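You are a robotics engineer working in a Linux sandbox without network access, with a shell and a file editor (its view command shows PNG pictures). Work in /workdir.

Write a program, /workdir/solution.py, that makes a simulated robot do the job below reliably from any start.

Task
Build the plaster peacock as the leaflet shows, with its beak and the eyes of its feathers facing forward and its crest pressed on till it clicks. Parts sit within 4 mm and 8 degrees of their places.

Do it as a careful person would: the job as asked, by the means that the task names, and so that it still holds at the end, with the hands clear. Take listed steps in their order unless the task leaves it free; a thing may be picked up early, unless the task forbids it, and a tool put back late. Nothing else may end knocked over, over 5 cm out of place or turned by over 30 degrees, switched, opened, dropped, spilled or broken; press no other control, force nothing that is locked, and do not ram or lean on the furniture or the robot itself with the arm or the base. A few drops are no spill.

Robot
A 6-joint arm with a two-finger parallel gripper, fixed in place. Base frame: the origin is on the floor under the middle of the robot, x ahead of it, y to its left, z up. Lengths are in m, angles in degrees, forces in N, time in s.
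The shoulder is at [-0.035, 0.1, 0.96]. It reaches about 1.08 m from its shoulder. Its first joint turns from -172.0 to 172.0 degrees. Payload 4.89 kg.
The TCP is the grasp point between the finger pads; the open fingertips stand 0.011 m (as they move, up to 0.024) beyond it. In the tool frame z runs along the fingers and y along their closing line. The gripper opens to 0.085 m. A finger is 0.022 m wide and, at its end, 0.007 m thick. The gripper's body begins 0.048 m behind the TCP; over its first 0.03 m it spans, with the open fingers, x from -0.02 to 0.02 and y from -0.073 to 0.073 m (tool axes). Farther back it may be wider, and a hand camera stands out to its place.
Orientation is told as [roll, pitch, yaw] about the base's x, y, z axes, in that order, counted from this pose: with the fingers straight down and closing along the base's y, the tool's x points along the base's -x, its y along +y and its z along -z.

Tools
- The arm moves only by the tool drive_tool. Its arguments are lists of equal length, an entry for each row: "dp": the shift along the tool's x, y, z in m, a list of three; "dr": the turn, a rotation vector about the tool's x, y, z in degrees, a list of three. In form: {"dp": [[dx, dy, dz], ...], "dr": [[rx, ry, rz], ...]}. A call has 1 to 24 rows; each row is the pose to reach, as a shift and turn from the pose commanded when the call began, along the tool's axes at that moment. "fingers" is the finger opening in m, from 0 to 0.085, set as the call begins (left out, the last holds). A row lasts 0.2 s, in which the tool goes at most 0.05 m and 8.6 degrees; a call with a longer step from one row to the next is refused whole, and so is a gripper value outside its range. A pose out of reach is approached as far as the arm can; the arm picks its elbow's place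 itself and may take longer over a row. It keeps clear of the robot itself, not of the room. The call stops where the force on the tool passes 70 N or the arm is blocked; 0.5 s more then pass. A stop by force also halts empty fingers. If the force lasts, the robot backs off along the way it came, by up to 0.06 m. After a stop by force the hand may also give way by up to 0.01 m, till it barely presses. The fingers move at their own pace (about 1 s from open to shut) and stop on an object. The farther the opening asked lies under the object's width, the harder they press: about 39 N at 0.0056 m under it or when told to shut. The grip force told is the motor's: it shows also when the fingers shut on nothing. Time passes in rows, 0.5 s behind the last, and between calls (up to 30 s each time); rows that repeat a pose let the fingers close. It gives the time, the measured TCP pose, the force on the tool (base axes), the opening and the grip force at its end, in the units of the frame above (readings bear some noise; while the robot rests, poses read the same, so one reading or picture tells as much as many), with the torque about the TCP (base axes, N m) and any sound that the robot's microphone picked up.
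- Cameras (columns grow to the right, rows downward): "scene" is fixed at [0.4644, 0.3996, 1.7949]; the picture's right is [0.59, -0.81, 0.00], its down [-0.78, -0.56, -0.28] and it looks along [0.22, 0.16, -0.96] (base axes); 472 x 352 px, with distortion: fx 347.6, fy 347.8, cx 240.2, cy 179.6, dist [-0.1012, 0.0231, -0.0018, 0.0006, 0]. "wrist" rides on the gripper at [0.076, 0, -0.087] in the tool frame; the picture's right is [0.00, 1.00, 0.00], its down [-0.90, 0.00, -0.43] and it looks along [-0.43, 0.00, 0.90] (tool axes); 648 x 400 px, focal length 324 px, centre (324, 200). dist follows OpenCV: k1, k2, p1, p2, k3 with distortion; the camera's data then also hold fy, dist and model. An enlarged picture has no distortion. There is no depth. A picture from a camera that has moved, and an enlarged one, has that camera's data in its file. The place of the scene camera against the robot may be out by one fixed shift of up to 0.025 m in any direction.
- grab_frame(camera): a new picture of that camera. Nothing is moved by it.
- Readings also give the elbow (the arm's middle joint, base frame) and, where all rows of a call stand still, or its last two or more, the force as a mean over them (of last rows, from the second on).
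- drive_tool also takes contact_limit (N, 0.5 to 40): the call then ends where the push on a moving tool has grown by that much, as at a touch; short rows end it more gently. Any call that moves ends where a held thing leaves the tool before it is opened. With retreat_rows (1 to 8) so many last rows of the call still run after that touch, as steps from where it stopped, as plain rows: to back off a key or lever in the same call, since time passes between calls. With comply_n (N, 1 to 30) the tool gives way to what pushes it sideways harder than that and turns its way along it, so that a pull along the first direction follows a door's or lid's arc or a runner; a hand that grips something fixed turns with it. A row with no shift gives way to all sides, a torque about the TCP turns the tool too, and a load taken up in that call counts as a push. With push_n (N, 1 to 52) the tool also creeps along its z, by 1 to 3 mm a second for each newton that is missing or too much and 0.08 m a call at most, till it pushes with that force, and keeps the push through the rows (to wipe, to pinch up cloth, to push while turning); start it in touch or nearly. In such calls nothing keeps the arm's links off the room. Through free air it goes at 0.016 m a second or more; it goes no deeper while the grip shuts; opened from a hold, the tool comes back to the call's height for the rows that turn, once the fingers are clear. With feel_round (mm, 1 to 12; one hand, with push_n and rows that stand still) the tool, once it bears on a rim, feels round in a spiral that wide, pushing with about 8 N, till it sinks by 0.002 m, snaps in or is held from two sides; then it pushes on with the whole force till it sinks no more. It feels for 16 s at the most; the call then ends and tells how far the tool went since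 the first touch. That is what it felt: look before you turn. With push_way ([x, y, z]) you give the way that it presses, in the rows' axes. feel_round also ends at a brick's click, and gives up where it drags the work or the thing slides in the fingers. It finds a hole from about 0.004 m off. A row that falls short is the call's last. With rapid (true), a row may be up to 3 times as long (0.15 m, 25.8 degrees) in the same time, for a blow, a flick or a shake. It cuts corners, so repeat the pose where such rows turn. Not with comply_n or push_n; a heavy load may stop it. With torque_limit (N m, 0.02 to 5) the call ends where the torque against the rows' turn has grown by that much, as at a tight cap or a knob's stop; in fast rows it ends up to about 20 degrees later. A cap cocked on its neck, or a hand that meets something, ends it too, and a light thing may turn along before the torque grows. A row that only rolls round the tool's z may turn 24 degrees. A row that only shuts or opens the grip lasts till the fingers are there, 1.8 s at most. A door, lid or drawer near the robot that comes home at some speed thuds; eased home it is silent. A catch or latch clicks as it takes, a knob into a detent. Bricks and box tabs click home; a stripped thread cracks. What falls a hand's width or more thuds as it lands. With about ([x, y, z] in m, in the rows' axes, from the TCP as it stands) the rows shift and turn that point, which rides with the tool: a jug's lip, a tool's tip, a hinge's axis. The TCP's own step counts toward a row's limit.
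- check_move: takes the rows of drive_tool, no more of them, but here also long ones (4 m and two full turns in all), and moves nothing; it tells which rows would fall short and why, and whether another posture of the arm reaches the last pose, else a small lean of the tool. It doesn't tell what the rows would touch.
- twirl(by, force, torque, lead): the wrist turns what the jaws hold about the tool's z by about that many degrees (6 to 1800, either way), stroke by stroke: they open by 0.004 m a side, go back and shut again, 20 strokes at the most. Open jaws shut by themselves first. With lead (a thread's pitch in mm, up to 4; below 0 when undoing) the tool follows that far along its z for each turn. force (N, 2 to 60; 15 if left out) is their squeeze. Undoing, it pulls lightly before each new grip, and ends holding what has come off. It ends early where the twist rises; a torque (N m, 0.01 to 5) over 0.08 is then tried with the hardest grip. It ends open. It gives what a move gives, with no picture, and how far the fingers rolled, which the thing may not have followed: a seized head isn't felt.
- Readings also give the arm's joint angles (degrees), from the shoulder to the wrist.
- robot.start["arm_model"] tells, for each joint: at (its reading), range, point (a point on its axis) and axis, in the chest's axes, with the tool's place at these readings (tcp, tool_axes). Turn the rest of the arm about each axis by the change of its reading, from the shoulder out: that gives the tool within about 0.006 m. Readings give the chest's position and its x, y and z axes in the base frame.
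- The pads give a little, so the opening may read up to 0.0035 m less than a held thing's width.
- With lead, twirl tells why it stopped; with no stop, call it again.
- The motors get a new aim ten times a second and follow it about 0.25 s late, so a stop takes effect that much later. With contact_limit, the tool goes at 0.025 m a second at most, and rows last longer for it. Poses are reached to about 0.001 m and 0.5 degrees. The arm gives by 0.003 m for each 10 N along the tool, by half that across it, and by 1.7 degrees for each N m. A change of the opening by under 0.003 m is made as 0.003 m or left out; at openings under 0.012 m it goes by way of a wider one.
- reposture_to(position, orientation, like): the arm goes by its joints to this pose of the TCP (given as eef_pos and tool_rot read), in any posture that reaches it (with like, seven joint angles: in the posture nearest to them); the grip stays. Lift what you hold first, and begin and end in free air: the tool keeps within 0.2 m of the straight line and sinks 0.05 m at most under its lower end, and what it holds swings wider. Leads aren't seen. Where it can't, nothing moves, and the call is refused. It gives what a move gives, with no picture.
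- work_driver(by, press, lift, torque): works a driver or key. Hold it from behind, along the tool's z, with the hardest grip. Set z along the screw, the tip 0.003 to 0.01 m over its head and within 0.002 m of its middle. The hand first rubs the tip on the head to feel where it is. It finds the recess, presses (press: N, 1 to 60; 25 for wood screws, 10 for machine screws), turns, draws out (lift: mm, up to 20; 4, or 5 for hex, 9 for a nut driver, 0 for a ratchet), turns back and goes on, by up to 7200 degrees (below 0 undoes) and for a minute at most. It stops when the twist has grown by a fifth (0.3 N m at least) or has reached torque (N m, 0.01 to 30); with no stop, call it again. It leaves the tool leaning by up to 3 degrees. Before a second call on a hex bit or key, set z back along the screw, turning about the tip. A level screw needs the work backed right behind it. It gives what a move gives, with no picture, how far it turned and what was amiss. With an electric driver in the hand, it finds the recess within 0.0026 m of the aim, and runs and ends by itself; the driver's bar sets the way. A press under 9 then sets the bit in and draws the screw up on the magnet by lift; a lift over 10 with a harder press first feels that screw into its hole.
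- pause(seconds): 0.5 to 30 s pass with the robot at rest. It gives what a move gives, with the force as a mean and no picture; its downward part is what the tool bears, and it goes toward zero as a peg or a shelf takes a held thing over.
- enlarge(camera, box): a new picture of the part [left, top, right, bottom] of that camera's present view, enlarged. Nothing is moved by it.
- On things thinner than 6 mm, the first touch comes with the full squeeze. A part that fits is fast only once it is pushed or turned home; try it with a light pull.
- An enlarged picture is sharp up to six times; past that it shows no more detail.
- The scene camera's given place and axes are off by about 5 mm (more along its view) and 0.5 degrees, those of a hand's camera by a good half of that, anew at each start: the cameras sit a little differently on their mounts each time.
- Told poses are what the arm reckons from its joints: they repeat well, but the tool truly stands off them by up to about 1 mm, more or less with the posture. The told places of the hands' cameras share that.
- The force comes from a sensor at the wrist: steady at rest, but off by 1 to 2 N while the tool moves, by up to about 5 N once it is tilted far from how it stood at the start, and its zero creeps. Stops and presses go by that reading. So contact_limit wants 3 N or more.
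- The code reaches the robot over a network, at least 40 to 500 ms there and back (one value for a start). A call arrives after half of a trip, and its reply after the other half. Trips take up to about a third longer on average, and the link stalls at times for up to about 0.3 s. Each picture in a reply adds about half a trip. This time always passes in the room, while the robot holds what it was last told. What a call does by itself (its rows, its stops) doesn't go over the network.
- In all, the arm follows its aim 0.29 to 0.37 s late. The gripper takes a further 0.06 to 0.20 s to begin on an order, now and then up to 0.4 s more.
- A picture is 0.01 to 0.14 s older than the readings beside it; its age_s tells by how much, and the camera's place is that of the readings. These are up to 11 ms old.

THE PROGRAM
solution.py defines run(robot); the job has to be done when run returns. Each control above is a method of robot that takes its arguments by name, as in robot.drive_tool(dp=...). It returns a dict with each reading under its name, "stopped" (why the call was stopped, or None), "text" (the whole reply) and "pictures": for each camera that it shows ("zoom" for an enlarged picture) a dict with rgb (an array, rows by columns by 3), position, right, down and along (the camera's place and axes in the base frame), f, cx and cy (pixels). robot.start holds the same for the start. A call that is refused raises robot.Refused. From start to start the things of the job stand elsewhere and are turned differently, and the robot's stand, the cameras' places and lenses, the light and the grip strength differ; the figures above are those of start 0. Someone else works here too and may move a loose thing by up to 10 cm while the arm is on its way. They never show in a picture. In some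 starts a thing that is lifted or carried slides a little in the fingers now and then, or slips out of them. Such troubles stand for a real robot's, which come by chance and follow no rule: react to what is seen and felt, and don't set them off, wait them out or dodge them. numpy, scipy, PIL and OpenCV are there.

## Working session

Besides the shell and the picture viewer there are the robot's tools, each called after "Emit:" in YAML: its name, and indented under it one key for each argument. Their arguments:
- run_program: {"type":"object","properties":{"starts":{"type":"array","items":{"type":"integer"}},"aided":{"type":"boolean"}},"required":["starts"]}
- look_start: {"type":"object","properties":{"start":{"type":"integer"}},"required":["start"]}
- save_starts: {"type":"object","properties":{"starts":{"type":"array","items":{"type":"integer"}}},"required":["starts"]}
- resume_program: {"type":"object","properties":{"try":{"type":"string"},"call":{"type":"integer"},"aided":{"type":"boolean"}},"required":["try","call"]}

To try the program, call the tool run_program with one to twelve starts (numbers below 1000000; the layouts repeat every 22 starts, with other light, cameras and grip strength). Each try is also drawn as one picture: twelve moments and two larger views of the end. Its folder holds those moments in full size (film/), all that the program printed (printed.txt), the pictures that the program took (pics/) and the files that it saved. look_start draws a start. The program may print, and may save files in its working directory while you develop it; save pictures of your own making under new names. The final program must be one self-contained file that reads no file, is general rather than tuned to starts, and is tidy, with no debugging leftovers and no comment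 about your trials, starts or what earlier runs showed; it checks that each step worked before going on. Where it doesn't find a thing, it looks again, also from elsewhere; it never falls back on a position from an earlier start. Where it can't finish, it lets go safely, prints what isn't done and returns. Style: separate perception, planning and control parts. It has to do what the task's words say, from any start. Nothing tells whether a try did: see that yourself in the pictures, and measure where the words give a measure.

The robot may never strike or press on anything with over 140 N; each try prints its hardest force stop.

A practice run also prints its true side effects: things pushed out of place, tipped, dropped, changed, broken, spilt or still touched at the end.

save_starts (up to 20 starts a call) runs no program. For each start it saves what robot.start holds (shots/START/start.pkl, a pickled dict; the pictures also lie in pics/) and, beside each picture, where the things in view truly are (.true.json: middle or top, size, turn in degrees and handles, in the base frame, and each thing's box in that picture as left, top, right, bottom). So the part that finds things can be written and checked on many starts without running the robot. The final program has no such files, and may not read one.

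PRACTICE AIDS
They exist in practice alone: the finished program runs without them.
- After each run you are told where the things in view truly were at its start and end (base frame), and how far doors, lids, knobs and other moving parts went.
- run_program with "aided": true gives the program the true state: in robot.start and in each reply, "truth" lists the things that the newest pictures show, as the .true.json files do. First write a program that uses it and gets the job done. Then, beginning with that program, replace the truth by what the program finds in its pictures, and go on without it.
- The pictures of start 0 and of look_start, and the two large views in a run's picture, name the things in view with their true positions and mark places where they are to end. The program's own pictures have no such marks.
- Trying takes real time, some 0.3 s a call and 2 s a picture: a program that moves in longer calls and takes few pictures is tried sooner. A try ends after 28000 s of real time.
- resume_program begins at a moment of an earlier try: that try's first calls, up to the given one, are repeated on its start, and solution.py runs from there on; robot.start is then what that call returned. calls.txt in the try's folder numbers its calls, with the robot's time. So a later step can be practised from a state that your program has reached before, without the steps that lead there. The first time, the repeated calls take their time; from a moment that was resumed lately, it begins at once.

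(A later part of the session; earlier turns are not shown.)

Emit:
run_program:
  starts: [140,146,139,150,134,141]
  aided: true

```text
start 140: the program ran to its end; ended at 867 s after 418 calls; force stops 0; side effects: none; picture: runs/023_start140/film.png
truly, at the start (base frame, m): peacock plinth middle [0.569, 0.575, 0.788], turned -54.0 degrees; peacock body middle [0.467, 0.478, 0.761], turned -139.0 degrees; peacock neck middle [0.801, 0.482, 0.749], turned 149.0 degrees; green tail feather middle [0.39, 0.739, 0.81], turned -50.0 degrees; yellow tail feather middle [0.788, 0.374, 0.81], turned -38.0 degrees; pink tail feather middle [0.312, 0.83, 0.81], turned -50.0 degrees; purple tail feather middle [0.836, 0.337, 0.81], turned -38.0 degrees; pink tail feather middle [0.741, 0.411, 0.81], turned -38.0 degrees; yellow tail feather middle [0.429, 0.693, 0.81], turned -50.0 degrees; green tail feather middle [0.351, 0.784, 0.81], turned -50.0 degrees; peacock crest middle [0.741, 0.266, 0.749], turned -104.0 degrees
truly, at the end (base frame, m): peacock plinth middle [0.57, 0.575, 0.788], turned -54.0 degrees; peacock body middle [0.56, 0.568, 0.784], turned -55.0 degrees; peacock neck middle [0.547, 0.558, 0.832], turned -55.0 degrees; green tail feather middle [0.552, 0.669, 0.821], turned -54.0 degrees; yellow tail feather middle [0.565, 0.652, 0.848], turned -54.0 degrees; pink tail feather middle [0.582, 0.629, 0.866], turned -54.0 degrees; purple tail feather middle [0.604, 0.6, 0.872], turned -53.0 degrees; pink tail feather middle [0.625, 0.571, 0.866], turned -54.0 degrees; yellow tail feather middle [0.642, 0.547, 0.848], turned -54.0 degrees; green tail feather middle [0.655, 0.53, 0.821], turned -54.0 degrees; peacock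 crest middle [0.551, 0.561, 0.879], turned 170.0 degrees
The neck has been moved.
Trouble: the crest is not where it was.
The peacock is built.

start 146: the program ran to its end; ended at 227 s after 125 calls; force stops 0; side effects: none; picture: runs/023_start146/film.png
truly, at the start (base frame, m): peacock plinth middle [0.531, 0.759, 0.788], turned -43.0 degrees; peacock body middle [0.39, 0.695, 0.761], turned 78.0 degrees; peacock neck middle [0.718, 0.476, 0.784], turned -110.0 degrees; green tail feather middle [0.292, 0.847, 0.81], turned -30.0 degrees; yellow tail feather middle [0.78, 0.547, 0.81], turned -49.0 degrees; pink tail feather middle [0.188, 0.907, 0.81], turned -30.0 degrees; purple tail feather middle [0.82, 0.502, 0.81], turned -49.0 degrees; pink tail feather middle [0.74, 0.592, 0.81], turned -49.0 degrees; yellow tail feather middle [0.344, 0.818, 0.81], turned -30.0 degrees; green tail feather middle [0.24, 0.877, 0.81], turned -30.0 degrees; peacock crest middle [0.652, 0.683, 0.749], turned -8.0 degrees
truly, at the end (base frame, m): peacock plinth middle [0.534, 0.756, 0.788], turned -42.0 degrees; peacock body middle [0.39, 0.695, 0.761], turned 78.0 degrees; peacock neck middle [0.718, 0.476, 0.784], turned -110.0 degrees; green tail feather middle [0.292, 0.847, 0.81], turned -30.0 degrees; yellow tail feather middle [0.78, 0.547, 0.81], turned -49.0 degrees; pink tail feather middle [0.188, 0.907, 0.81], turned -30.0 degrees; purple tail feather middle [0.82, 0.502, 0.81], turned -49.0 degrees; pink tail feather middle [0.74, 0.592, 0.81], turned -49.0 degrees; yellow tail feather middle [0.344, 0.818, 0.81], turned -30.0 degrees; green tail feather middle [0.24, 0.877, 0.81], turned -30.0 degrees; peacock crest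 middle [0.652, 0.683, 0.749], turned -8.0 degrees
Trouble: the fingers got no proper hold of the plinth.
Trouble: the plinth is not where it was.
Trouble: the plinth's place is unclear.
Trouble: the plinth's place is unclear.
Trouble: the plinth's place is unclear.
Not done: green feather, yellow feather, pink feather, purple feather, body, neck, crest.

start 139: the program ran to its end; ended at 532 s after 248 calls; force stops 0; side effects: none; picture: runs/023_start139/film.png
truly, at the start (base frame, m): peacock plinth middle [0.635, 0.64, 0.788], turned -45.0 degrees; peacock body middle [0.502, 0.576, 0.761], turned 36.0 degrees; peacock neck middle [0.582, 0.797, 0.784], turned 75.0 degrees; green tail feather middle [0.42, 0.812, 0.81], turned -45.0 degrees; yellow tail feather middle [0.787, 0.405, 0.81], turned -39.0 degrees; pink tail feather middle [0.336, 0.897, 0.81], turned -45.0 degrees; purple tail feather middle [0.834, 0.368, 0.81], turned -39.0 degrees; pink tail feather middle [0.74, 0.443, 0.81], turned -39.0 degrees; yellow tail feather middle [0.462, 0.769, 0.81], turned -45.0 degrees; green tail feather middle [0.378, 0.855, 0.81], turned -45.0 degrees; peacock crest middle [0.6, 0.499, 0.749], turned -144.0 degrees
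truly, at the end (base frame, m): peacock plinth middle [0.516, 0.61, 0.788], turned -25.0 degrees; peacock body middle [0.338, 0.738, 0.762], turned 30.0 degrees; peacock neck middle [0.582, 0.797, 0.784], turned 75.0 degrees; green tail feather middle [0.456, 0.685, 0.821], turned -25.0 degrees; yellow tail feather middle [0.787, 0.405, 0.81], turned -39.0 degrees; pink tail feather middle [0.336, 0.897, 0.81], turned -45.0 degrees; purple tail feather middle [0.834, 0.368, 0.81], turned -39.0 degrees; pink tail feather middle [0.74, 0.443, 0.81], turned -39.0 degrees; yellow tail feather middle [0.462, 0.769, 0.81], turned -45.0 degrees; green tail feather middle [0.793, 0.279, 0.755], turned 142.0 degrees; peacock crest middle [0.6, 0.499, 0.749], turned -144.0 degrees
Trouble: the green feather is hard to make out in the fingers.
Trouble: the green feather is hard to make out in the fingers.
Trouble: the green feather is hard to make out in the fingers.
Trouble: the green feather is hard to make out in the fingers.
Trouble: the green feather is hard to make out in the fingers.
Trouble: the green feather is hard to make out in the fingers.
Not done: green feather, yellow feather, pink feather, purple feather, body, neck, crest.

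start 150: the program ran to its end; ended at 433 s after 216 calls; force stops 0; side effects: none; picture: runs/023_start150/film.png
truly, at the start (base frame, m): peacock plinth middle [0.564, 0.685, 0.788], turned -44.0 degrees; peacock body middle [0.378, 0.625, 0.761], turned 76.0 degrees; peacock neck middle [0.497, 0.538, 0.784], turned -110.0 degrees; green tail feather middle [0.332, 0.794, 0.81], turned -44.0 degrees; yellow tail feather middle [0.802, 0.537, 0.81], turned -14.0 degrees; pink tail feather middle [0.246, 0.878, 0.81], turned -44.0 degrees; purple tail feather middle [0.86, 0.522, 0.81], turned -14.0 degrees; pink tail feather middle [0.743, 0.552, 0.81], turned -14.0 degrees; yellow tail feather middle [0.375, 0.752, 0.81], turned -44.0 degrees; green tail feather middle [0.289, 0.836, 0.81], turned -44.0 degrees; peacock crest middle [0.588, 0.416, 0.749], turned -18.0 degrees; drying block middle [0.31, 0.815, 0.755], turned -44.0 degrees
truly, at the end (base frame, m): peacock plinth middle [0.492, 0.64, 0.788], turned 175.0 degrees; peacock body middle [0.706, 0.406, 0.762], turned 0.0 degrees; peacock neck middle [0.497, 0.538, 0.784], turned -110.0 degrees; green tail feather middle [0.334, 0.797, 0.81], turned -45.0 degrees; yellow tail feather middle [0.802, 0.537, 0.81], turned -14.0 degrees; pink tail feather middle [0.246, 0.878, 0.81], turned -44.0 degrees; purple tail feather middle [0.86, 0.522, 0.81], turned -14.0 degrees; pink tail feather middle [0.743, 0.552, 0.81], turned -14.0 degrees; yellow tail feather middle [0.375, 0.752, 0.81], turned -44.0 degrees; green tail feather middle [0.289, 0.836, 0.81], turned -44.0 degrees; peacock crest middle [0.588, 0.416, 0.749], turned -18.0 degrees
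Trouble: the fingers got no proper hold of the green feather.
Trouble: the fingers got no proper hold of the green feather.
Trouble: the fingers got no proper hold of the green feather.
Trouble: the fingers got no proper hold of the green feather.
Trouble: the green feather is not where it was.
Not done: green feather, yellow feather, pink feather, purple feather, body, neck, crest.

start 134: the program ran to its end; ended at 1082 s after 538 calls; force stops 0; side effects: none; picture: runs/023_start134/film.png
truly, at the start (base frame, m): peacock plinth middle [0.545, 0.68, 0.788], turned -55.0 degrees; peacock body middle [0.291, 0.667, 0.761], turned -163.0 degrees; peacock neck middle [0.629, 0.406, 0.784], turned -179.0 degrees; green tail feather middle [0.361, 0.855, 0.81], turned -66.0 degrees; yellow tail feather middle [0.75, 0.45, 0.81], turned -71.0 degrees; pink tail feather middle [0.312, 0.964, 0.81], turned -66.0 degrees; purple tail feather middle [0.77, 0.393, 0.81], turned -71.0 degrees; pink tail feather middle [0.731, 0.506, 0.81], turned -71.0 degrees; yellow tail feather middle [0.386, 0.8, 0.81], turned -66.0 degrees; green tail feather middle [0.337, 0.909, 0.81], turned -66.0 degrees; peacock crest middle [0.449, 0.543, 0.749], turned -47.0 degrees
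truly, at the end (base frame, m): peacock plinth middle [0.543, 0.651, 0.788], turned -36.0 degrees; peacock body middle [0.537, 0.642, 0.784], turned -36.0 degrees; peacock neck middle [0.527, 0.628, 0.832], turned -36.0 degrees; green tail feather middle [0.498, 0.736, 0.821], turned -36.0 degrees; yellow tail feather middle [0.515, 0.723, 0.848], turned -36.0 degrees; pink tail feather middle [0.597, 0.665, 0.866], turned -36.0 degrees; purple tail feather middle [0.568, 0.685, 0.872], turned -36.0 degrees; pink tail feather middle [0.54, 0.708, 0.866], turned -36.0 degrees; yellow tail feather middle [0.621, 0.647, 0.848], turned -36.0 degrees; green tail feather middle [0.643, 0.632, 0.823], turned 144.0 degrees; peacock crest middle [0.53, 0.633, 0.879], turned 67.0 degrees
Trouble: the green feather is not where it was.
Trouble: the block is not where it was.
The green feather does not sit right.
Trouble: there is no way to bring the green feather to its place.
Trouble: the plinth's place is unclear.
Trouble: the plinth's place is unclear.
Not done: green feather.

start 141: the program ran to its end; ended at 733 s after 395 calls; force stops 0; side effects: none; picture: runs/023_start141/film.png
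truly, at the start (base frame, m): peacock plinth middle [0.521, 0.653, 0.788], turned -139.0 degrees; peacock body middle [0.43, 0.895, 0.761], turned -95.0 degrees; peacock neck middle [0.458, 0.488, 0.784], turned -100.0 degrees; green tail feather middle [0.317, 0.742, 0.81], turned -21.0 degrees; yellow tail feather middle [0.774, 0.508, 0.81], turned -17.0 degrees; pink tail feather middle [0.204, 0.784, 0.81], turned -21.0 degrees; purple tail feather middle [0.831, 0.49, 0.81], turned -17.0 degrees; pink tail feather middle [0.717, 0.527, 0.81], turned -17.0 degrees; yellow tail feather middle [0.373, 0.721, 0.81], turned -21.0 degrees; green tail feather middle [0.26, 0.763, 0.81], turned -21.0 degrees; peacock crest middle [0.518, 0.427, 0.749], turned -168.0 degrees; drying block middle [0.288, 0.752, 0.755], turned -21.0 degrees
truly, at the end (base frame, m): peacock plinth middle [0.465, 0.604, 0.788], turned -173.0 degrees; peacock body middle [0.638, 0.4, 0.762], turned 1.0 degrees; peacock neck middle [0.458, 0.488, 0.784], turned -100.0 degrees; green tail feather middle [0.384, 0.552, 0.821], turned -173.0 degrees; yellow tail feather middle [0.534, 0.57, 0.848], turned -173.0 degrees; pink tail feather middle [0.505, 0.566, 0.866], turned -173.0 degrees; purple tail feather middle [0.469, 0.562, 0.872], turned -175.0 degrees; pink tail feather middle [0.433, 0.56, 0.866], turned -173.0 degrees; yellow tail feather middle [0.405, 0.555, 0.848], turned -173.0 degrees; green tail feather middle [0.555, 0.573, 0.821], turned -174.0 degrees; peacock crest middle [0.518, 0.427, 0.749], turned -168.0 degrees
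Trouble: the plinth is not where it was.
Trouble: the plinth is not where it was.
Trouble: the arm was held up: it fell short.
Trouble: the plinth's place is unclear.
Trouble: the plinth's place is unclear.
Not done: body, neck, crest.
```

```bash
cd /workdir; cat > dev/lg.sh <<'EOF'
#!/bin/bash
cut -c1-175 runs/$1/debug.txt | awk '/nose (8|4) False/{next} {print}' | sed 's/  */ /g'
EOF
chmod +x dev/lg.sh; dev/lg.sh 023_start146 | tail -40
```

```text
 0 c0 STOCK
 12 c6 #1 recognise plinth 0.76 at [544.3 759.4 792.1] yaw -43 up 1.00
 15 c6 #[0, 1, 2] on_table leaflet 0.63/300 [-4.7 -1.4 0.4 -0.1 0.3 -0.4] 
 62 c29 missing [] blocks 2 corr [-1.2 4.1 -3.5 0.9 0.5 0. ]
 71 c29 SLIDE [539.3 758.2 743.2 0. 0. -42.9] [554.3 593.2 743.2 0. 0. -52.9]
 88 c34 #[19] on_table plinth 0.92/118 [ 0.7 -0.2 -0. -0.1 0. 0. ] TRUE [-7.4 -5. -3.2] tilt 0/0.1
 103 c41 TROUBLE the fingers got no proper hold of the plinth
 103 c41 close_on plinth cost 1.10 tool [ -0. -6. 50.5 -0. 0. -90. ] w 32.3/10.0 sq 0
 103 c41 STOCK
 111 c46 #[21, 22] on_table plinth 0.23/368 [ 7.9 -3.4 0.1 0.4 0.2 7. ] TRUE [-11.2 0. -3.4] tilt 0/0.5
 125 c53 #24 recognise plinth 0.77 at [543.9 758.5 785.1] yaw -43 up 1.00
 133 c57 #[26, 27] on_table plinth 0.50/379 [ 0.1 -4.2 0.4 0.2 0.2 1.2] TRUE [-6.7 4.1 -3.6] tilt 0/0.3
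 160 c73 #[28, 38, 40] on_table block 0.93/215 [ 0.2 -0.1 -0. -0. 0. -0.1] 
 160 c73 #[28, 38, 40] on_table block 0.99/240 [-0.6 0.6 -0.2 -0.1 -0.1 0.1] 
 161 c73 missing [] blocks 2 corr [-1.2 4.1 -3.5 0.9 0.5 0. ]
 162 c73 SLIDE [536.2 748.7 743.6 0. 0. -42.1] [551.2 613.7 743.6 0. 0. -42.1]
 171 c77 #[41] on_table plinth 0.26/116 [ 0.3 0.4 -0. 0.1 -0. 0. ] TRUE [-6.8 3.6 -3.2] tilt 0/0.1
 171 c77 TROUBLE the plinth is not where it was
 171 c77 STOCK
 179 c82 #[42, 43] on_table plinth 0.26/381 [ 4.3 5.5 -0.2 0.4 0.3 6.1] TRUE [-11.1 -0.1 -3.1] tilt 0/0.5
 193 c89 #45 recognise plinth 0.76 at [542.2 755.4 787.3] yaw -42 up 1.00
 203 c93 #[47, 48] on_table plinth 0.26/376 [ 3.6 0.8 -0.1 0.5 0.2 6.1] TRUE [-10.9 0.2 -3.2] tilt 0/0.5
 203 c93 TROUBLE the plinth's place is unclear
 203 c93 STOCK
 211 c97 #[49, 50] on_table plinth 0.48/374 [-0.6 -4. -0.2 0.3 0.2 0.6] TRUE [-6.6 3.8 -3.1] tilt 0/0.3
 226 c104 #52 recognise plinth 0.78 at [544.8 759.7 783. ] yaw -42 up 1.00
 237 c108 #[54, 55] on_table plinth 0.26/376 [ 4. 0.5 -0.4 0.4 0.2 5.9] TRUE [-10.9 -0. -2.9] tilt 0/0.4
 237 c108 TROUBLE the plinth's place is unclear
 237 c108 STOCK
 246 c112 #[56, 57] on_table plinth 0.26/375 [4. 0.3 0.1 0.6 0.1 5.8] TRUE [-10.8 0.4 -3.3] tilt 0/0.6
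 264 c119 #59 recognise plinth 0.78 at [544.5 758.9 784.3] yaw -43 up 1.00
 273 c123 #[61, 62] on_table plinth 0.27/376 [ 4.5 0.5 -0.4 0.4 0.1 7.1] TRUE [-10.8 0.3 -2.9] tilt 0/0.4
 273 c123 TROUBLE the plinth's place is unclear
 280 c125 END
```

```bash
cd /workdir && dev/lg.sh 023_start150 | grep -v '#\[[0-9]*, ' | tail -45
```

```text
 13 c6 #1 recognise plinth 0.72 at [566.5 681.2 789.8] yaw -44 up 1.00
 75 c34 missing [] blocks 2 corr [-0.7 0.2 2. 0. 0.4 -0. ]
 92 c34 TAKE body 0 [375.8 624.1 762.1]
 114 c39 #[22] on_table body 0.95/118 [ 1.4 -1.5 1. -0.2 -0. -0.7] TRUE [ 0. -0.6 -1.8] tilt 0/0.2
 127 c44 close_on body cost 0.00 tool [ 0. 0. 32. -0. -0. 90.] w 49.6/50.7 sq 21
 131 c46 #[23] fit_held body 0.98/124 [-0.3 -0.7 1.3 -1.2 0.3 -0.1] TRUE [ 0. -0.9 -2.4] tilt 0/1.4
 131 c46 PUT body 0
 147 c51 #[25] fit_held body 0.98/124 [ 0.2 -0.2 -0.2 -0. -0.2 -0.1] TRUE [ 0. -0.2 -2. ] tilt 2/0.2
 153 c53 nose set_down 3 touched; short by [ 0.7 0.3 -9.9 0.3 -0.2 0.1] F [ 0. -0.1 -0.1]
 160 c55 SLIDE [564.4 684.7 740.3 0. 0. -43.9] [489.4 639.7 740.3 0. 0. 176.1]
 178 c62 #[26] on_table plinth 0.76/204 [-0.4 0.2 0.1 -0.1 0.1 0.2] TRUE [-0.3 -0.4 -0.5] tilt 0/0.2
 187 c67 close_on plinth cost 0.00 tool [ 0. 41.8 80. -0. 0. 0. ] w 22.0/22.4 sq 22
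 218 c76 TAKE green feather 2 [330.9 794.3 810. ]
 225 c79 #[29] on_table block 1.00/95 [ 0.1 0.2 0. -0. -0. -0.1] TRUE [ 0.6 -0.3 -0.4] tilt 0/0.0
 225 c80 #[30] fit_seated green feather 0.94/62 [-0. -0.1 0. 0.1 -0. 0. ] TRUE [ 1.1 0.7 -0.4] tilt 0/0.1
 253 c87 TROUBLE the fingers got no proper hold of the green feather
 253 c87 close_on green feather cost 0.03 tool [ 0. -0.3 94. 15.7 0. -179.3] w 30.8/8.7 sq 0
 253 c87 STOCK
 301 c108 missing [] blocks 2 corr [-0.7 0.2 2. 0. 0.4 -0. ]
 302 c108 TAKE green feather 2 [331.2 793.6 810.4]
 313 c112 #[46] on_table block 0.95/94 [ 0.6 0. 0. -0. -0. -0.1] TRUE [-0.7 0. -0.4] tilt 0/0.0
 314 c113 #[47] fit_seated green feather 1.00/46 [ 0. -0.4 0. -0.1 -0. 0.3] TRUE [-1. 0.4 -0.4] tilt 0/0.1
 343 c120 TROUBLE the fingers got no proper hold of the green feather
 343 c120 close_on green feather cost 0.03 tool [ 0. -0.3 94. -0. -10. -0. ] w 30.4/8.7 sq 0
 343 c120 STOCK
 387 c141 missing [] blocks 2 corr [-0.7 0.2 2. 0. 0.4 -0. ]
 388 c141 TAKE green feather 2 [331.3 793.7 810.4]
 399 c145 #[63] on_table block 1.00/87 [-0. 0. 0. -0. 0. -0.1] TRUE [-0.1 -0.1 -0.3] tilt 0/0.0
 401 c146 #[64] fit_seated green feather 0.98/51 [-0. -0.8 -0. 0.1 0. -0.1] TRUE [ 0.3 0.2 -0.3] tilt 0/0.1
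 429 c153 TROUBLE the fingers got no proper hold of the green feather
 429 c153 close_on green feather cost 0.00 tool [ 0. -0.3 94. -0. 0. -180. ] w 30.4/8.7 sq 0
 429 c153 STOCK
 473 c174 missing [] blocks 2 corr [-0.7 0.2 2. 0. 0.4 -0. ]
 473 c174 TAKE green feather 2 [330.9 793.9 810.4]
 485 c178 #[80] on_table block 0.95/106 [ 1.2 0.3 -0. -0. 0. 0.1] TRUE [-1. -0.4 -0.3] tilt 0/0.1
 486 c179 #[81] fit_seated green feather 0.96/51 [-0. -0.3 -0. 0.1 0. -0.2] TRUE [-0.6 -0.6 -0.3] tilt 0/0.1
 512 c186 TROUBLE the fingers got no proper hold of the green feather
 512 c186 close_on green feather cost 0.00 tool [ 0. -0.3 94. -0. 0. 0. ] w 30.8/8.7 sq 0
 512 c186 STOCK
 556 c208 missing [] blocks 2 corr [-0.7 0.2 2. 0. 0.4 -0. ]
 557 c208 TAKE green feather 2 [331.1 793.7 810.5]
 568 c212 #[98] on_table block 0.97/100 [-0. 0.2 -0. -0. 0. -0. ] TRUE [-0.1 -0.2 -0.3] tilt 0/0.0
 569 c213 #[99] fit_seated green feather 0.10/62 [ 0.1 2. 0. 1.6 -0.1 -1.8] TRUE [-0.5 3.7 -0.4] tilt 4/1.6
 569 c213 TROUBLE the green feather is not where it was
 578 c216 END
```

```bash
cd /workdir && sed -n 78,92p runs/023_start150/calls.txt | cut -c1-330; ls runs/023_start150
```

```text
78 173.9 s drive_tool
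79 174.0 s enlarge
80 174.4 s enlarge
81 175.8 s drive_tool
82 178.8 s drive_tool
83 180.1 s drive_tool
84 186.1 s drive_tool
85 192.2 s drive_tool
86 193.8 s drive_tool
87 196.3 s drive_tool
88 198.4 s drive_tool
89 203.0 s drive_tool
90 203.2 s enlarge
91 206.8 s drive_tool
92 206.9 s enlarge
calls.txt
debug.txt
film
film.png
log.pkl
pics
printed.txt
solution.py
states.pkl
truth.pkl
world.pkl
```

View /workdir/runs/023_start150/film.png

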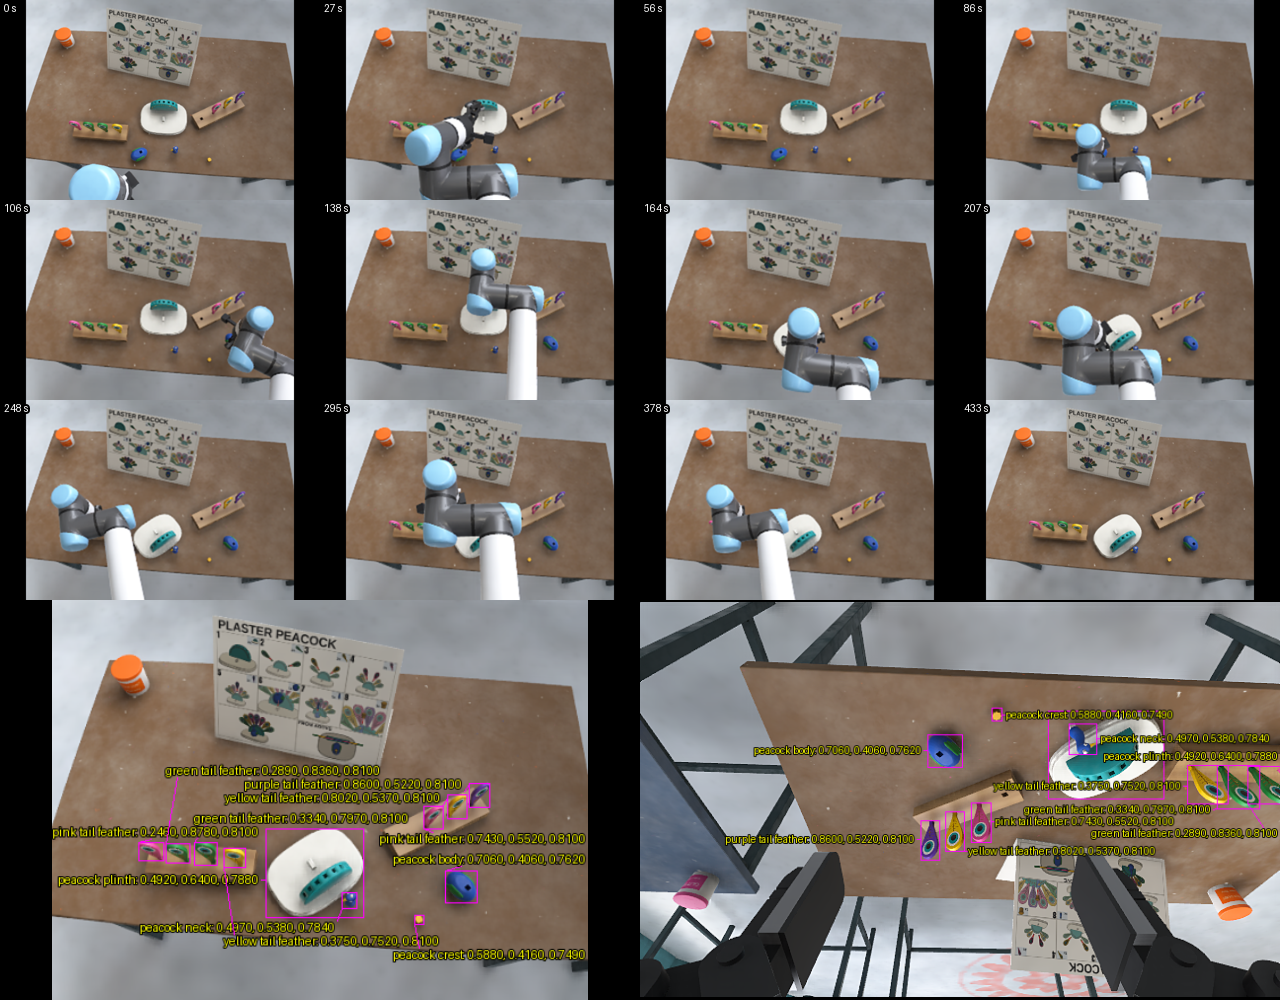

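```bash
cd /workdir && cat > solution.py <<'EOF'
def run(robot):
    print(robot.start['text'][:700])
    for f in (0.0054,0.0024,0.0307,0.0054,0.0,0.0307):
        r=robot.drive_tool(dp=[[0,0,0]]*2,dr=[[0,0,0]]*2,fingers=f)
        print(f,r['clock'],r['gripper_width'],r['finger_force'],r['stopped'],r['force'],[l for l in r['text'].split('\n') if not l.startswith(('clock','eef','tool','joint','elbow','chest','ft_','force','gripper','finger','mean force'))])
EOF
grep -n "" runs/023_start140/calls.txt | sed -n 40,60p
```

```text
40:40 75.8 s enlarge
41:41 77.3 s drive_tool
42:42 80.4 s drive_tool
43:43 81.6 s drive_tool
44:44 83.3 s drive_tool
45:45 86.3 s drive_tool
46:46 86.5 s enlarge
47:47 90.4 s drive_tool
48:48 92.8 s drive_tool
49:49 93.0 s enlarge
50:50 93.4 s enlarge
51:51 95.7 s drive_tool
52:52 95.9 s enlarge
53:53 97.7 s drive_tool
54:54 103.0 s drive_tool
55:55 104.4 s drive_tool
56:56 106.7 s drive_tool
57:57 108.3 s drive_tool
58:58 110.8 s drive_tool
59:59 111.1 s enlarge
60:60 117.2 s drive_tool
```

Emit:
resume_program:
  try: "023_start150"
  call: 83

```text
start 150: the program ran to its end; ended at 208 s after 6 calls; force stops 0; side effects: none; picture: runs/024_start150/film.png
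truly, at the start (base frame, m): peacock plinth middle [0.564, 0.685, 0.788], turned -44.0 degrees; peacock body middle [0.378, 0.625, 0.761], turned 76.0 degrees; peacock neck middle [0.497, 0.538, 0.784], turned -110.0 degrees; green tail feather middle [0.332, 0.794, 0.81], turned -44.0 degrees; yellow tail feather middle [0.802, 0.537, 0.81], turned -14.0 degrees; pink tail feather middle [0.246, 0.878, 0.81], turned -44.0 degrees; purple tail feather middle [0.86, 0.522, 0.81], turned -14.0 degrees; pink tail feather middle [0.743, 0.552, 0.81], turned -14.0 degrees; yellow tail feather middle [0.375, 0.752, 0.81], turned -44.0 degrees; green tail feather middle [0.289, 0.836, 0.81], turned -44.0 degrees; peacock crest middle [0.588, 0.416, 0.749], turned -18.0 degrees; drying block middle [0.31, 0.815, 0.755], turned -44.0 degrees
truly, at the end (base frame, m): peacock plinth middle [0.492, 0.64, 0.788], turned 175.0 degrees; peacock body middle [0.706, 0.406, 0.762], turned 0.0 degrees; peacock neck middle [0.497, 0.538, 0.784], turned -110.0 degrees; green tail feather middle [0.334, 0.797, 0.81], turned -44.0 degrees; yellow tail feather middle [0.802, 0.537, 0.81], turned -14.0 degrees; purple tail feather middle [0.86, 0.522, 0.81], turned -14.0 degrees; pink tail feather middle [0.743, 0.552, 0.81], turned -14.0 degrees; yellow tail feather middle [0.375, 0.752, 0.81], turned -44.0 degrees; green tail feather middle [0.289, 0.836, 0.81], turned -44.0 degrees; peacock crest middle [0.588, 0.416, 0.749], turned -18.0 degrees; drying block middle [0.31, 0.815, 0.755], turned -44.0 degrees; leaflet middle [0.722, 0.956, 0.873], turned -55.0 degrees
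clock: 180.1
eef_pos: [0.3307, 0.7934, 0.8446]
tool_rot: [0.0, -9.6, -44.7]
force: [-0.7, 0.1, -0.8]
ft_torque: [-0.03, -0.12, 0.03]
gripper_width: 0.0308
finger_force: 0.1
joint angles: [64.6, 59.1, 0.0, 44.0, 99.9, 99.0, 109.5]
elbow: [0.21, 0.3321, 1.1779]
joints allow a turn about the tool's z of: [60.0, -280.0]
chest position: [-0.0001, 0.0001, 0.9602]
chest axes: [[1.0, 0.0, 0.0], [0.0, 1.0, 0.0], [0.0, 0.0, 1.0]]
0.0054 186.1 0.008 4.7 None [-0.5, 0.5, -0.4] []
0.0024 192.2 0.008 4.4 None [-0.6, 0.5, -0.6] []
0.0307 193.8 0.0308 0.0 None [-0.5, 0.4, -0.7] []
0.0054 199.9 0.008 4.7 None [-0.5, 0.3, -0.8] []
0.0 205.9 0.008 4.6 None [-0.4, 0.6, -0.8] []
0.0307 207.6 0.0308 0.1 None [-0.4, 0.2, -0.7] []
```

```bash
cd /workdir && cat > solution.py <<'EOF'
def run(robot):
    def show(tag,r): print(tag,r['clock'],r['gripper_width'],r['finger_force'],r['stopped'],r['force'],r['eef_pos'])
    def still(f,n=2): show(f'still {f} x{n}',robot.drive_tool(dp=[[0,0,0]]*n,dr=[[0,0,0]]*n,**({} if f is None else dict(fingers=f))))
    still(0.0054,1)
    still(None,10)
    show('pause',robot.pause(seconds=2))
    show('move',robot.drive_tool(dp=[[0,0,-.001],[0,0,-.002]],dr=[[0,0,0]]*2))
    show('move',robot.drive_tool(dp=[[0,0,.001],[0,0,.002]],dr=[[0,0,0]]*2))
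    still(0.0307)
    show('moving close',robot.drive_tool(dp=[[0,0,-.0002*i] for i in range(1,9)],dr=[[0,0,0]]*8,fingers=0.0054))
    still(None,4)
    still(0.0307)
    still(0.013)
    still(0.0054)
    still(0.0307)
    still(0.007)
    still(0.004)
    still(0.0307)
    still(0.0)
    still(0.0307)
EOF
```

```text
(no output)
```

Emit:
resume_program:
  try: "023_start150"
  call: 83

```text
start 150: the program ran to its end; ended at 219 s after 17 calls; force stops 0; side effects: none; picture: runs/025_start150/film.png
truly, at the start (base frame, m): peacock plinth middle [0.564, 0.685, 0.788], turned -44.0 degrees; peacock body middle [0.378, 0.625, 0.761], turned 76.0 degrees; peacock neck middle [0.497, 0.538, 0.784], turned -110.0 degrees; green tail feather middle [0.332, 0.794, 0.81], turned -44.0 degrees; yellow tail feather middle [0.802, 0.537, 0.81], turned -14.0 degrees; pink tail feather middle [0.246, 0.878, 0.81], turned -44.0 degrees; purple tail feather middle [0.86, 0.522, 0.81], turned -14.0 degrees; pink tail feather middle [0.743, 0.552, 0.81], turned -14.0 degrees; yellow tail feather middle [0.375, 0.752, 0.81], turned -44.0 degrees; green tail feather middle [0.289, 0.836, 0.81], turned -44.0 degrees; peacock crest middle [0.588, 0.416, 0.749], turned -18.0 degrees; drying block middle [0.31, 0.815, 0.755], turned -44.0 degrees
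truly, at the end (base frame, m): peacock plinth middle [0.492, 0.64, 0.788], turned 175.0 degrees; peacock body middle [0.706, 0.406, 0.762], turned 0.0 degrees; peacock neck middle [0.497, 0.538, 0.784], turned -110.0 degrees; green tail feather middle [0.334, 0.797, 0.81], turned -44.0 degrees; yellow tail feather middle [0.802, 0.537, 0.81], turned -14.0 degrees; purple tail feather middle [0.86, 0.522, 0.81], turned -14.0 degrees; pink tail feather middle [0.743, 0.552, 0.81], turned -14.0 degrees; yellow tail feather middle [0.375, 0.752, 0.81], turned -44.0 degrees; green tail feather middle [0.289, 0.836, 0.81], turned -44.0 degrees; peacock crest middle [0.588, 0.416, 0.749], turned -18.0 degrees; drying block middle [0.31, 0.815, 0.755], turned -44.0 degrees; leaflet middle [0.722, 0.956, 0.873], turned -55.0 degrees
still 0.0054 x1 185.9 0.008 4.7 None [-0.4, 0.4, -0.8] [0.3307, 0.7934, 0.8445]
still None x10 188.8 0.008 4.4 None [-0.5, 0.3, -0.8] [0.3307, 0.7934, 0.8445]
pause 191.4 0.008 4.5 None [-0.5, 0.3, -0.6] [0.3307, 0.7934, 0.8445]
move 192.7 0.008 4.5 None [-0.5, -0.3, -1.1] [0.3304, 0.794, 0.8464]
move 193.9 0.008 4.4 None [-0.8, 0.0, -0.7] [0.3306, 0.7939, 0.8444]
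still 0.0307 x2 195.8 0.0308 0.0 None [-0.5, 0.1, -0.9] [0.3306, 0.7939, 0.8444]
moving close 203.1 0.008 4.5 None [-0.5, 0.0, -1.1] [0.3306, 0.794, 0.8455]
still None x4 204.7 0.008 4.7 None [-0.5, 0.0, -1.1] [0.3306, 0.794, 0.8454]
still 0.0307 x2 206.4 0.0308 0.1 None [-0.7, 0.3, -1.5] [0.3306, 0.7941, 0.8459]
still 0.013 x2 208.0 0.0128 0.0 None [-0.7, 0.3, -1.3] [0.3306, 0.7941, 0.8459]
still 0.0054 x2 209.5 0.008 5.5 None [-0.7, 0.1, -1.1] [0.3306, 0.7941, 0.846]
still 0.0307 x2 211.1 0.0308 0.1 None [-0.9, 0.5, -1.2] [0.3306, 0.7941, 0.846]
still 0.007 x2 212.8 0.008 0.9 None [-0.8, 0.1, -1.5] [0.3306, 0.7941, 0.846]
still 0.004 x2 214.2 0.008 21.7 None [-0.6, 0.3, -1.4] [0.3306, 0.7941, 0.8459]
still 0.0307 x2 215.9 0.0308 0.0 None [-0.9, 0.2, -1.4] [0.3306, 0.7941, 0.846]
still 0.0 x2 217.7 0.008 21.7 None [-0.4, 0.4, -1.5] [0.3306, 0.7941, 0.8459]
still 0.0307 x2 219.4 0.0308 0.0 None [-0.6, 0.1, -1.2] [0.3306, 0.7941, 0.8459]
```

```bash
cd /workdir && grep -il "crack\|broke" runs/*/*.txt | head; grep -h "close_on" runs/02[0-3]*/debug.txt | sed 's/.*close_on//; s/cost.*\] w/w/' | sort | uniq -c | sort -k2,3 | head -70; for f in dev/exp[1-5].py; do echo == $f; grep -n "fingers" $f | head -5; done
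```

```text
      1  body w 49.6/50.7 sq 16
      1  body w 49.6/50.7 sq 21
      1  body w 49.7/50.7 sq 19
      1  body w 51.6/54.1 sq 21
      2  body w 49.6/50.7 sq 17
      3  body w 49.6/50.7 sq 18
      1  crest w 18.2/17.6 sq 18
      1  crest w 18.4/17.6 sq 16
      1  crest w 18.4/17.6 sq 19
      1  crest w 18.5/17.6 sq 19
      1  crest w 18.7/17.6 sq 19
      1  crest w 18.9/17.6 sq 17
      2  crest w 18.9/17.6 sq 16
      1  green feather w 8.0/8.7 sq 19
      1  green feather w 8.0/8.7 sq 24
      1  green feather w 8.0/8.7 sq 32
      1  green feather w 8.1/8.7 sq 20
      1  green feather w 8.1/8.7 sq 30
      1  green feather w 8.1/8.7 sq 35
      1  green feather w 8.2/8.7 sq 31
      1  green feather w 8.2/8.7 sq 32
      2  green feather w 30.4/8.7 sq 0
      2  green feather w 30.8/8.7 sq 0
      2  green feather w 7.9/8.7 sq 19
      2  green feather w 8.0/8.7 sq 20
      2  green feather w 8.0/8.7 sq 21
      2  green feather w 8.0/8.7 sq 23
      2  green feather w 8.1/8.7 sq 21
      2  green feather w 8.1/8.7 sq 32
      2  green feather w 8.2/8.7 sq 29
      3  green feather w 8.0/8.7 sq 30
      3  green feather w 8.1/8.7 sq 31
      3  green feather w 8.2/8.7 sq 30
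      1  neck w 17.6/17.4 sq 16
      1  neck w 17.6/17.4 sq 17
      1  neck w 17.7/17.4 sq 18
      1  neck w 17.7/17.4 sq 19
      1  neck w 17.8/17.4 sq 15
      1  neck w 18.4/19.4 sq 17
      1  neck w 18.4/20.1 sq 17
      1  neck w 19.2/19.4 sq 17
      1  neck w 22.1/22.4 sq 17
      1  neck w 22.4/22.1 sq 17
      1  pink feather w 40.8/40.8 sq 19
      1  pink feather w 8.0/8.7 sq 19
      1  pink feather w 8.0/8.7 sq 20
      1  pink feather w 8.1/8.7 sq 20
      1  pink feather w 8.1/8.7 sq 21
      1  pink feather w 8.1/8.7 sq 31
      2  pink feather w 8.0/8.7 sq 21
      2  pink feather w 8.0/8.7 sq 24
      2  pink feather w 8.0/8.7 sq 32
      2  pink feather w 8.2/8.7 sq 27
      3  pink feather w 8.1/8.7 sq 33
      3  pink feather w 8.2/8.7 sq 30
      1  plinth w 10.0/10.0 sq 24
      1  plinth w 21.9/22.4 sq 17
      1  plinth w 22.0/22.4 sq 19
      1  plinth w 22.0/22.4 sq 22
      1  plinth w 22.1/22.4 sq 16
      1  plinth w 22.1/22.4 sq 18
      1  plinth w 22.1/22.4 sq 20
      1  plinth w 32.3/10.0 sq 0
      1  purple feather w 8.0/8.7 sq 20
      1  purple feather w 8.0/8.7 sq 21
      1  purple feather w 8.0/8.7 sq 24
      1  purple feather w 8.0/8.7 sq 32
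      1  purple feather w 8.1/8.7 sq 20
      1  purple feather w 8.1/8.7 sq 29
      1  purple feather w 8.1/8.7 sq 33
== dev/exp1.py
== dev/exp2.py
== dev/exp3.py
== dev/exp4.py
== dev/exp5.py
```

```bash
cd /workdir && for r in 018_start0 018_start3 019_start0 019_start3; do echo == $r; grep -n "fingers(" runs/$r/solution.py | head -8; grep -h "close_on\|SAYS\|TROUBLE" runs/$r/debug.txt | sed 's/cost.*\] w/w/' | head -12; done
```

```text
== 018_start0
1571:    def fingers(self, opening):
1609:            self.arm.fingers(opening)
1834:            arm.fingers(grip.width - SQUEEZE)
1836:                arm.fingers(max(grip.width - SQUEEZE - 3 * MM, 0))
1843:        self.arm.fingers(grip.opening)
 112 c44   close_on plinth w 22.1/22.4 sq 19
 155 c62   close_on green feather w 7.9/8.7 sq 29
 162 c64 TROUBLE there is no way to put the green feather down
 226 c84 TROUBLE there is no way to put the green feather down
 283 c103 TROUBLE there is no way to put the green feather down
 340 c122 TROUBLE there is no way to put the green feather down
 341 c122 TROUBLE there is no way to put the green feather down
== 018_start3
1571:    def fingers(self, opening):
1609:            self.arm.fingers(opening)
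1834:            arm.fingers(grip.width - SQUEEZE)
1836:                arm.fingers(max(grip.width - SQUEEZE - 3 * MM, 0))
1843:        self.arm.fingers(grip.opening)
 117 c44   close_on green feather w 8.1/8.7 sq 21
 187 c70   close_on green feather w 8.1/8.7 sq 20
 194 c72 TROUBLE there is no way to put the green feather down
 274 c96 TROUBLE there is no way to put the green feather down
 350 c119 TROUBLE there is no way to put the green feather down
 414 c142 TROUBLE there is no way to put the green feather down
 415 c142 TROUBLE there is no way to put the green feather down
== 019_start0
1575:    def fingers(self, opening):
1613:            self.arm.fingers(opening)
1838:            arm.fingers(grip.width - SQUEEZE)
1840:                arm.fingers(max(grip.width - SQUEEZE - 3 * MM, 0))
1847:        self.arm.fingers(grip.opening)
  92 c44   close_on plinth w 22.1/22.4 sq 19
 128 c62   close_on green feather w 7.9/8.7 sq 30
 199 c88   close_on green feather w 7.9/8.7 sq 29
 304 c127 TROUBLE the green feather does not find its seat
 478 c190 TROUBLE the green feather does not find its seat
 601 c236   close_on green feather w 7.9/8.7 sq 29
 658 c259   close_on green feather w 7.9/8.7 sq 29
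 745 c291   close_on yellow feather w 7.9/8.7 sq 30
 891 c341 TROUBLE the yellow feather does not find its seat
== 019_start3
1575:    def fingers(self, opening):
1613:            self.arm.fingers(opening)
1838:            arm.fingers(grip.width - SQUEEZE)
1840:                arm.fingers(max(grip.width - SQUEEZE - 3 * MM, 0))
1847:        self.arm.fingers(grip.opening)
  93 c44   close_on green feather w 8.1/8.7 sq 21
 156 c70   close_on green feather w 8.1/8.7 sq 20
 223 c95   close_on yellow feather w 8.1/8.7 sq 20
 352 c139 TROUBLE the yellow feather does not find its seat
 525 c200 TROUBLE the yellow feather does not find its seat
 731 c270 TROUBLE the yellow feather does not find its seat
 802 c297 TROUBLE the yellow feather is not where it was
```

```bash
cd /workdir && ls runs | head -40 | tr '\n' ' '; grep -l "fingers" runs/00*/solution.py runs/01[0-6]*/solution.py 2>/dev/null | head -20; for r in $(ls -d runs/00* runs/01[0-5]* | head -30); do n=$(grep -c "fingers=" $r/solution.py); echo $r $n $(wc -l < $r/solution.py) $(wc -l < $r/printed.txt); done
```

```text
003_start20 004_start20 005_start3 006_start3 007_start3 008_start0 008_start11 008_start13 008_start14 008_start16 008_start17 008_start19 008_start2 008_start21 008_start5 008_start7 008_start8 009_start8 010_start8 011_start8 012_start8 013_start2 014_start2 015_start0 015_start1 015_start2 015_start3 016_start10 016_start11 016_start12 016_start4 016_start5 016_start6 016_start7 016_start8 016_start9 017_start13 017_start14 017_start15 017_start16 runs/006_start3/solution.py
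runs/007_start3/solution.py
runs/009_start8/solution.py
runs/010_start8/solution.py
runs/011_start8/solution.py
runs/012_start8/solution.py
runs/013_start2/solution.py
runs/014_start2/solution.py
runs/015_start0/solution.py
runs/015_start1/solution.py
runs/015_start2/solution.py
runs/015_start3/solution.py
runs/016_start10/solution.py
runs/016_start11/solution.py
runs/016_start12/solution.py
runs/016_start4/solution.py
runs/016_start5/solution.py
runs/016_start6/solution.py
runs/016_start7/solution.py
runs/016_start8/solution.py
runs/003_start20 0 10 1
runs/004_start20 0 44 87
runs/005_start3 0 78 73
runs/006_start3 5 89 13
runs/007_start3 2 72 50
runs/008_start0 0 86 0
runs/008_start11 0 86 0
runs/008_start13 0 86 0
runs/008_start14 0 86 0
runs/008_start16 0 86 0
runs/008_start17 0 86 0
runs/008_start19 0 86 0
runs/008_start2 0 86 0
runs/008_start21 0 86 0
runs/008_start5 0 86 0
runs/008_start7 0 86 0
runs/008_start8 0 86 0
runs/009_start8 2 1279 127
runs/010_start8 2 1294 30
runs/011_start8 2 1266 48
runs/012_start8 2 1299 139
runs/013_start2 2 1311 136
runs/014_start2 2 1309 88
runs/015_start0 1 1594 13
runs/015_start1 1 1594 14
runs/015_start2 1 1594 16
runs/015_start3 1 1594 13
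```

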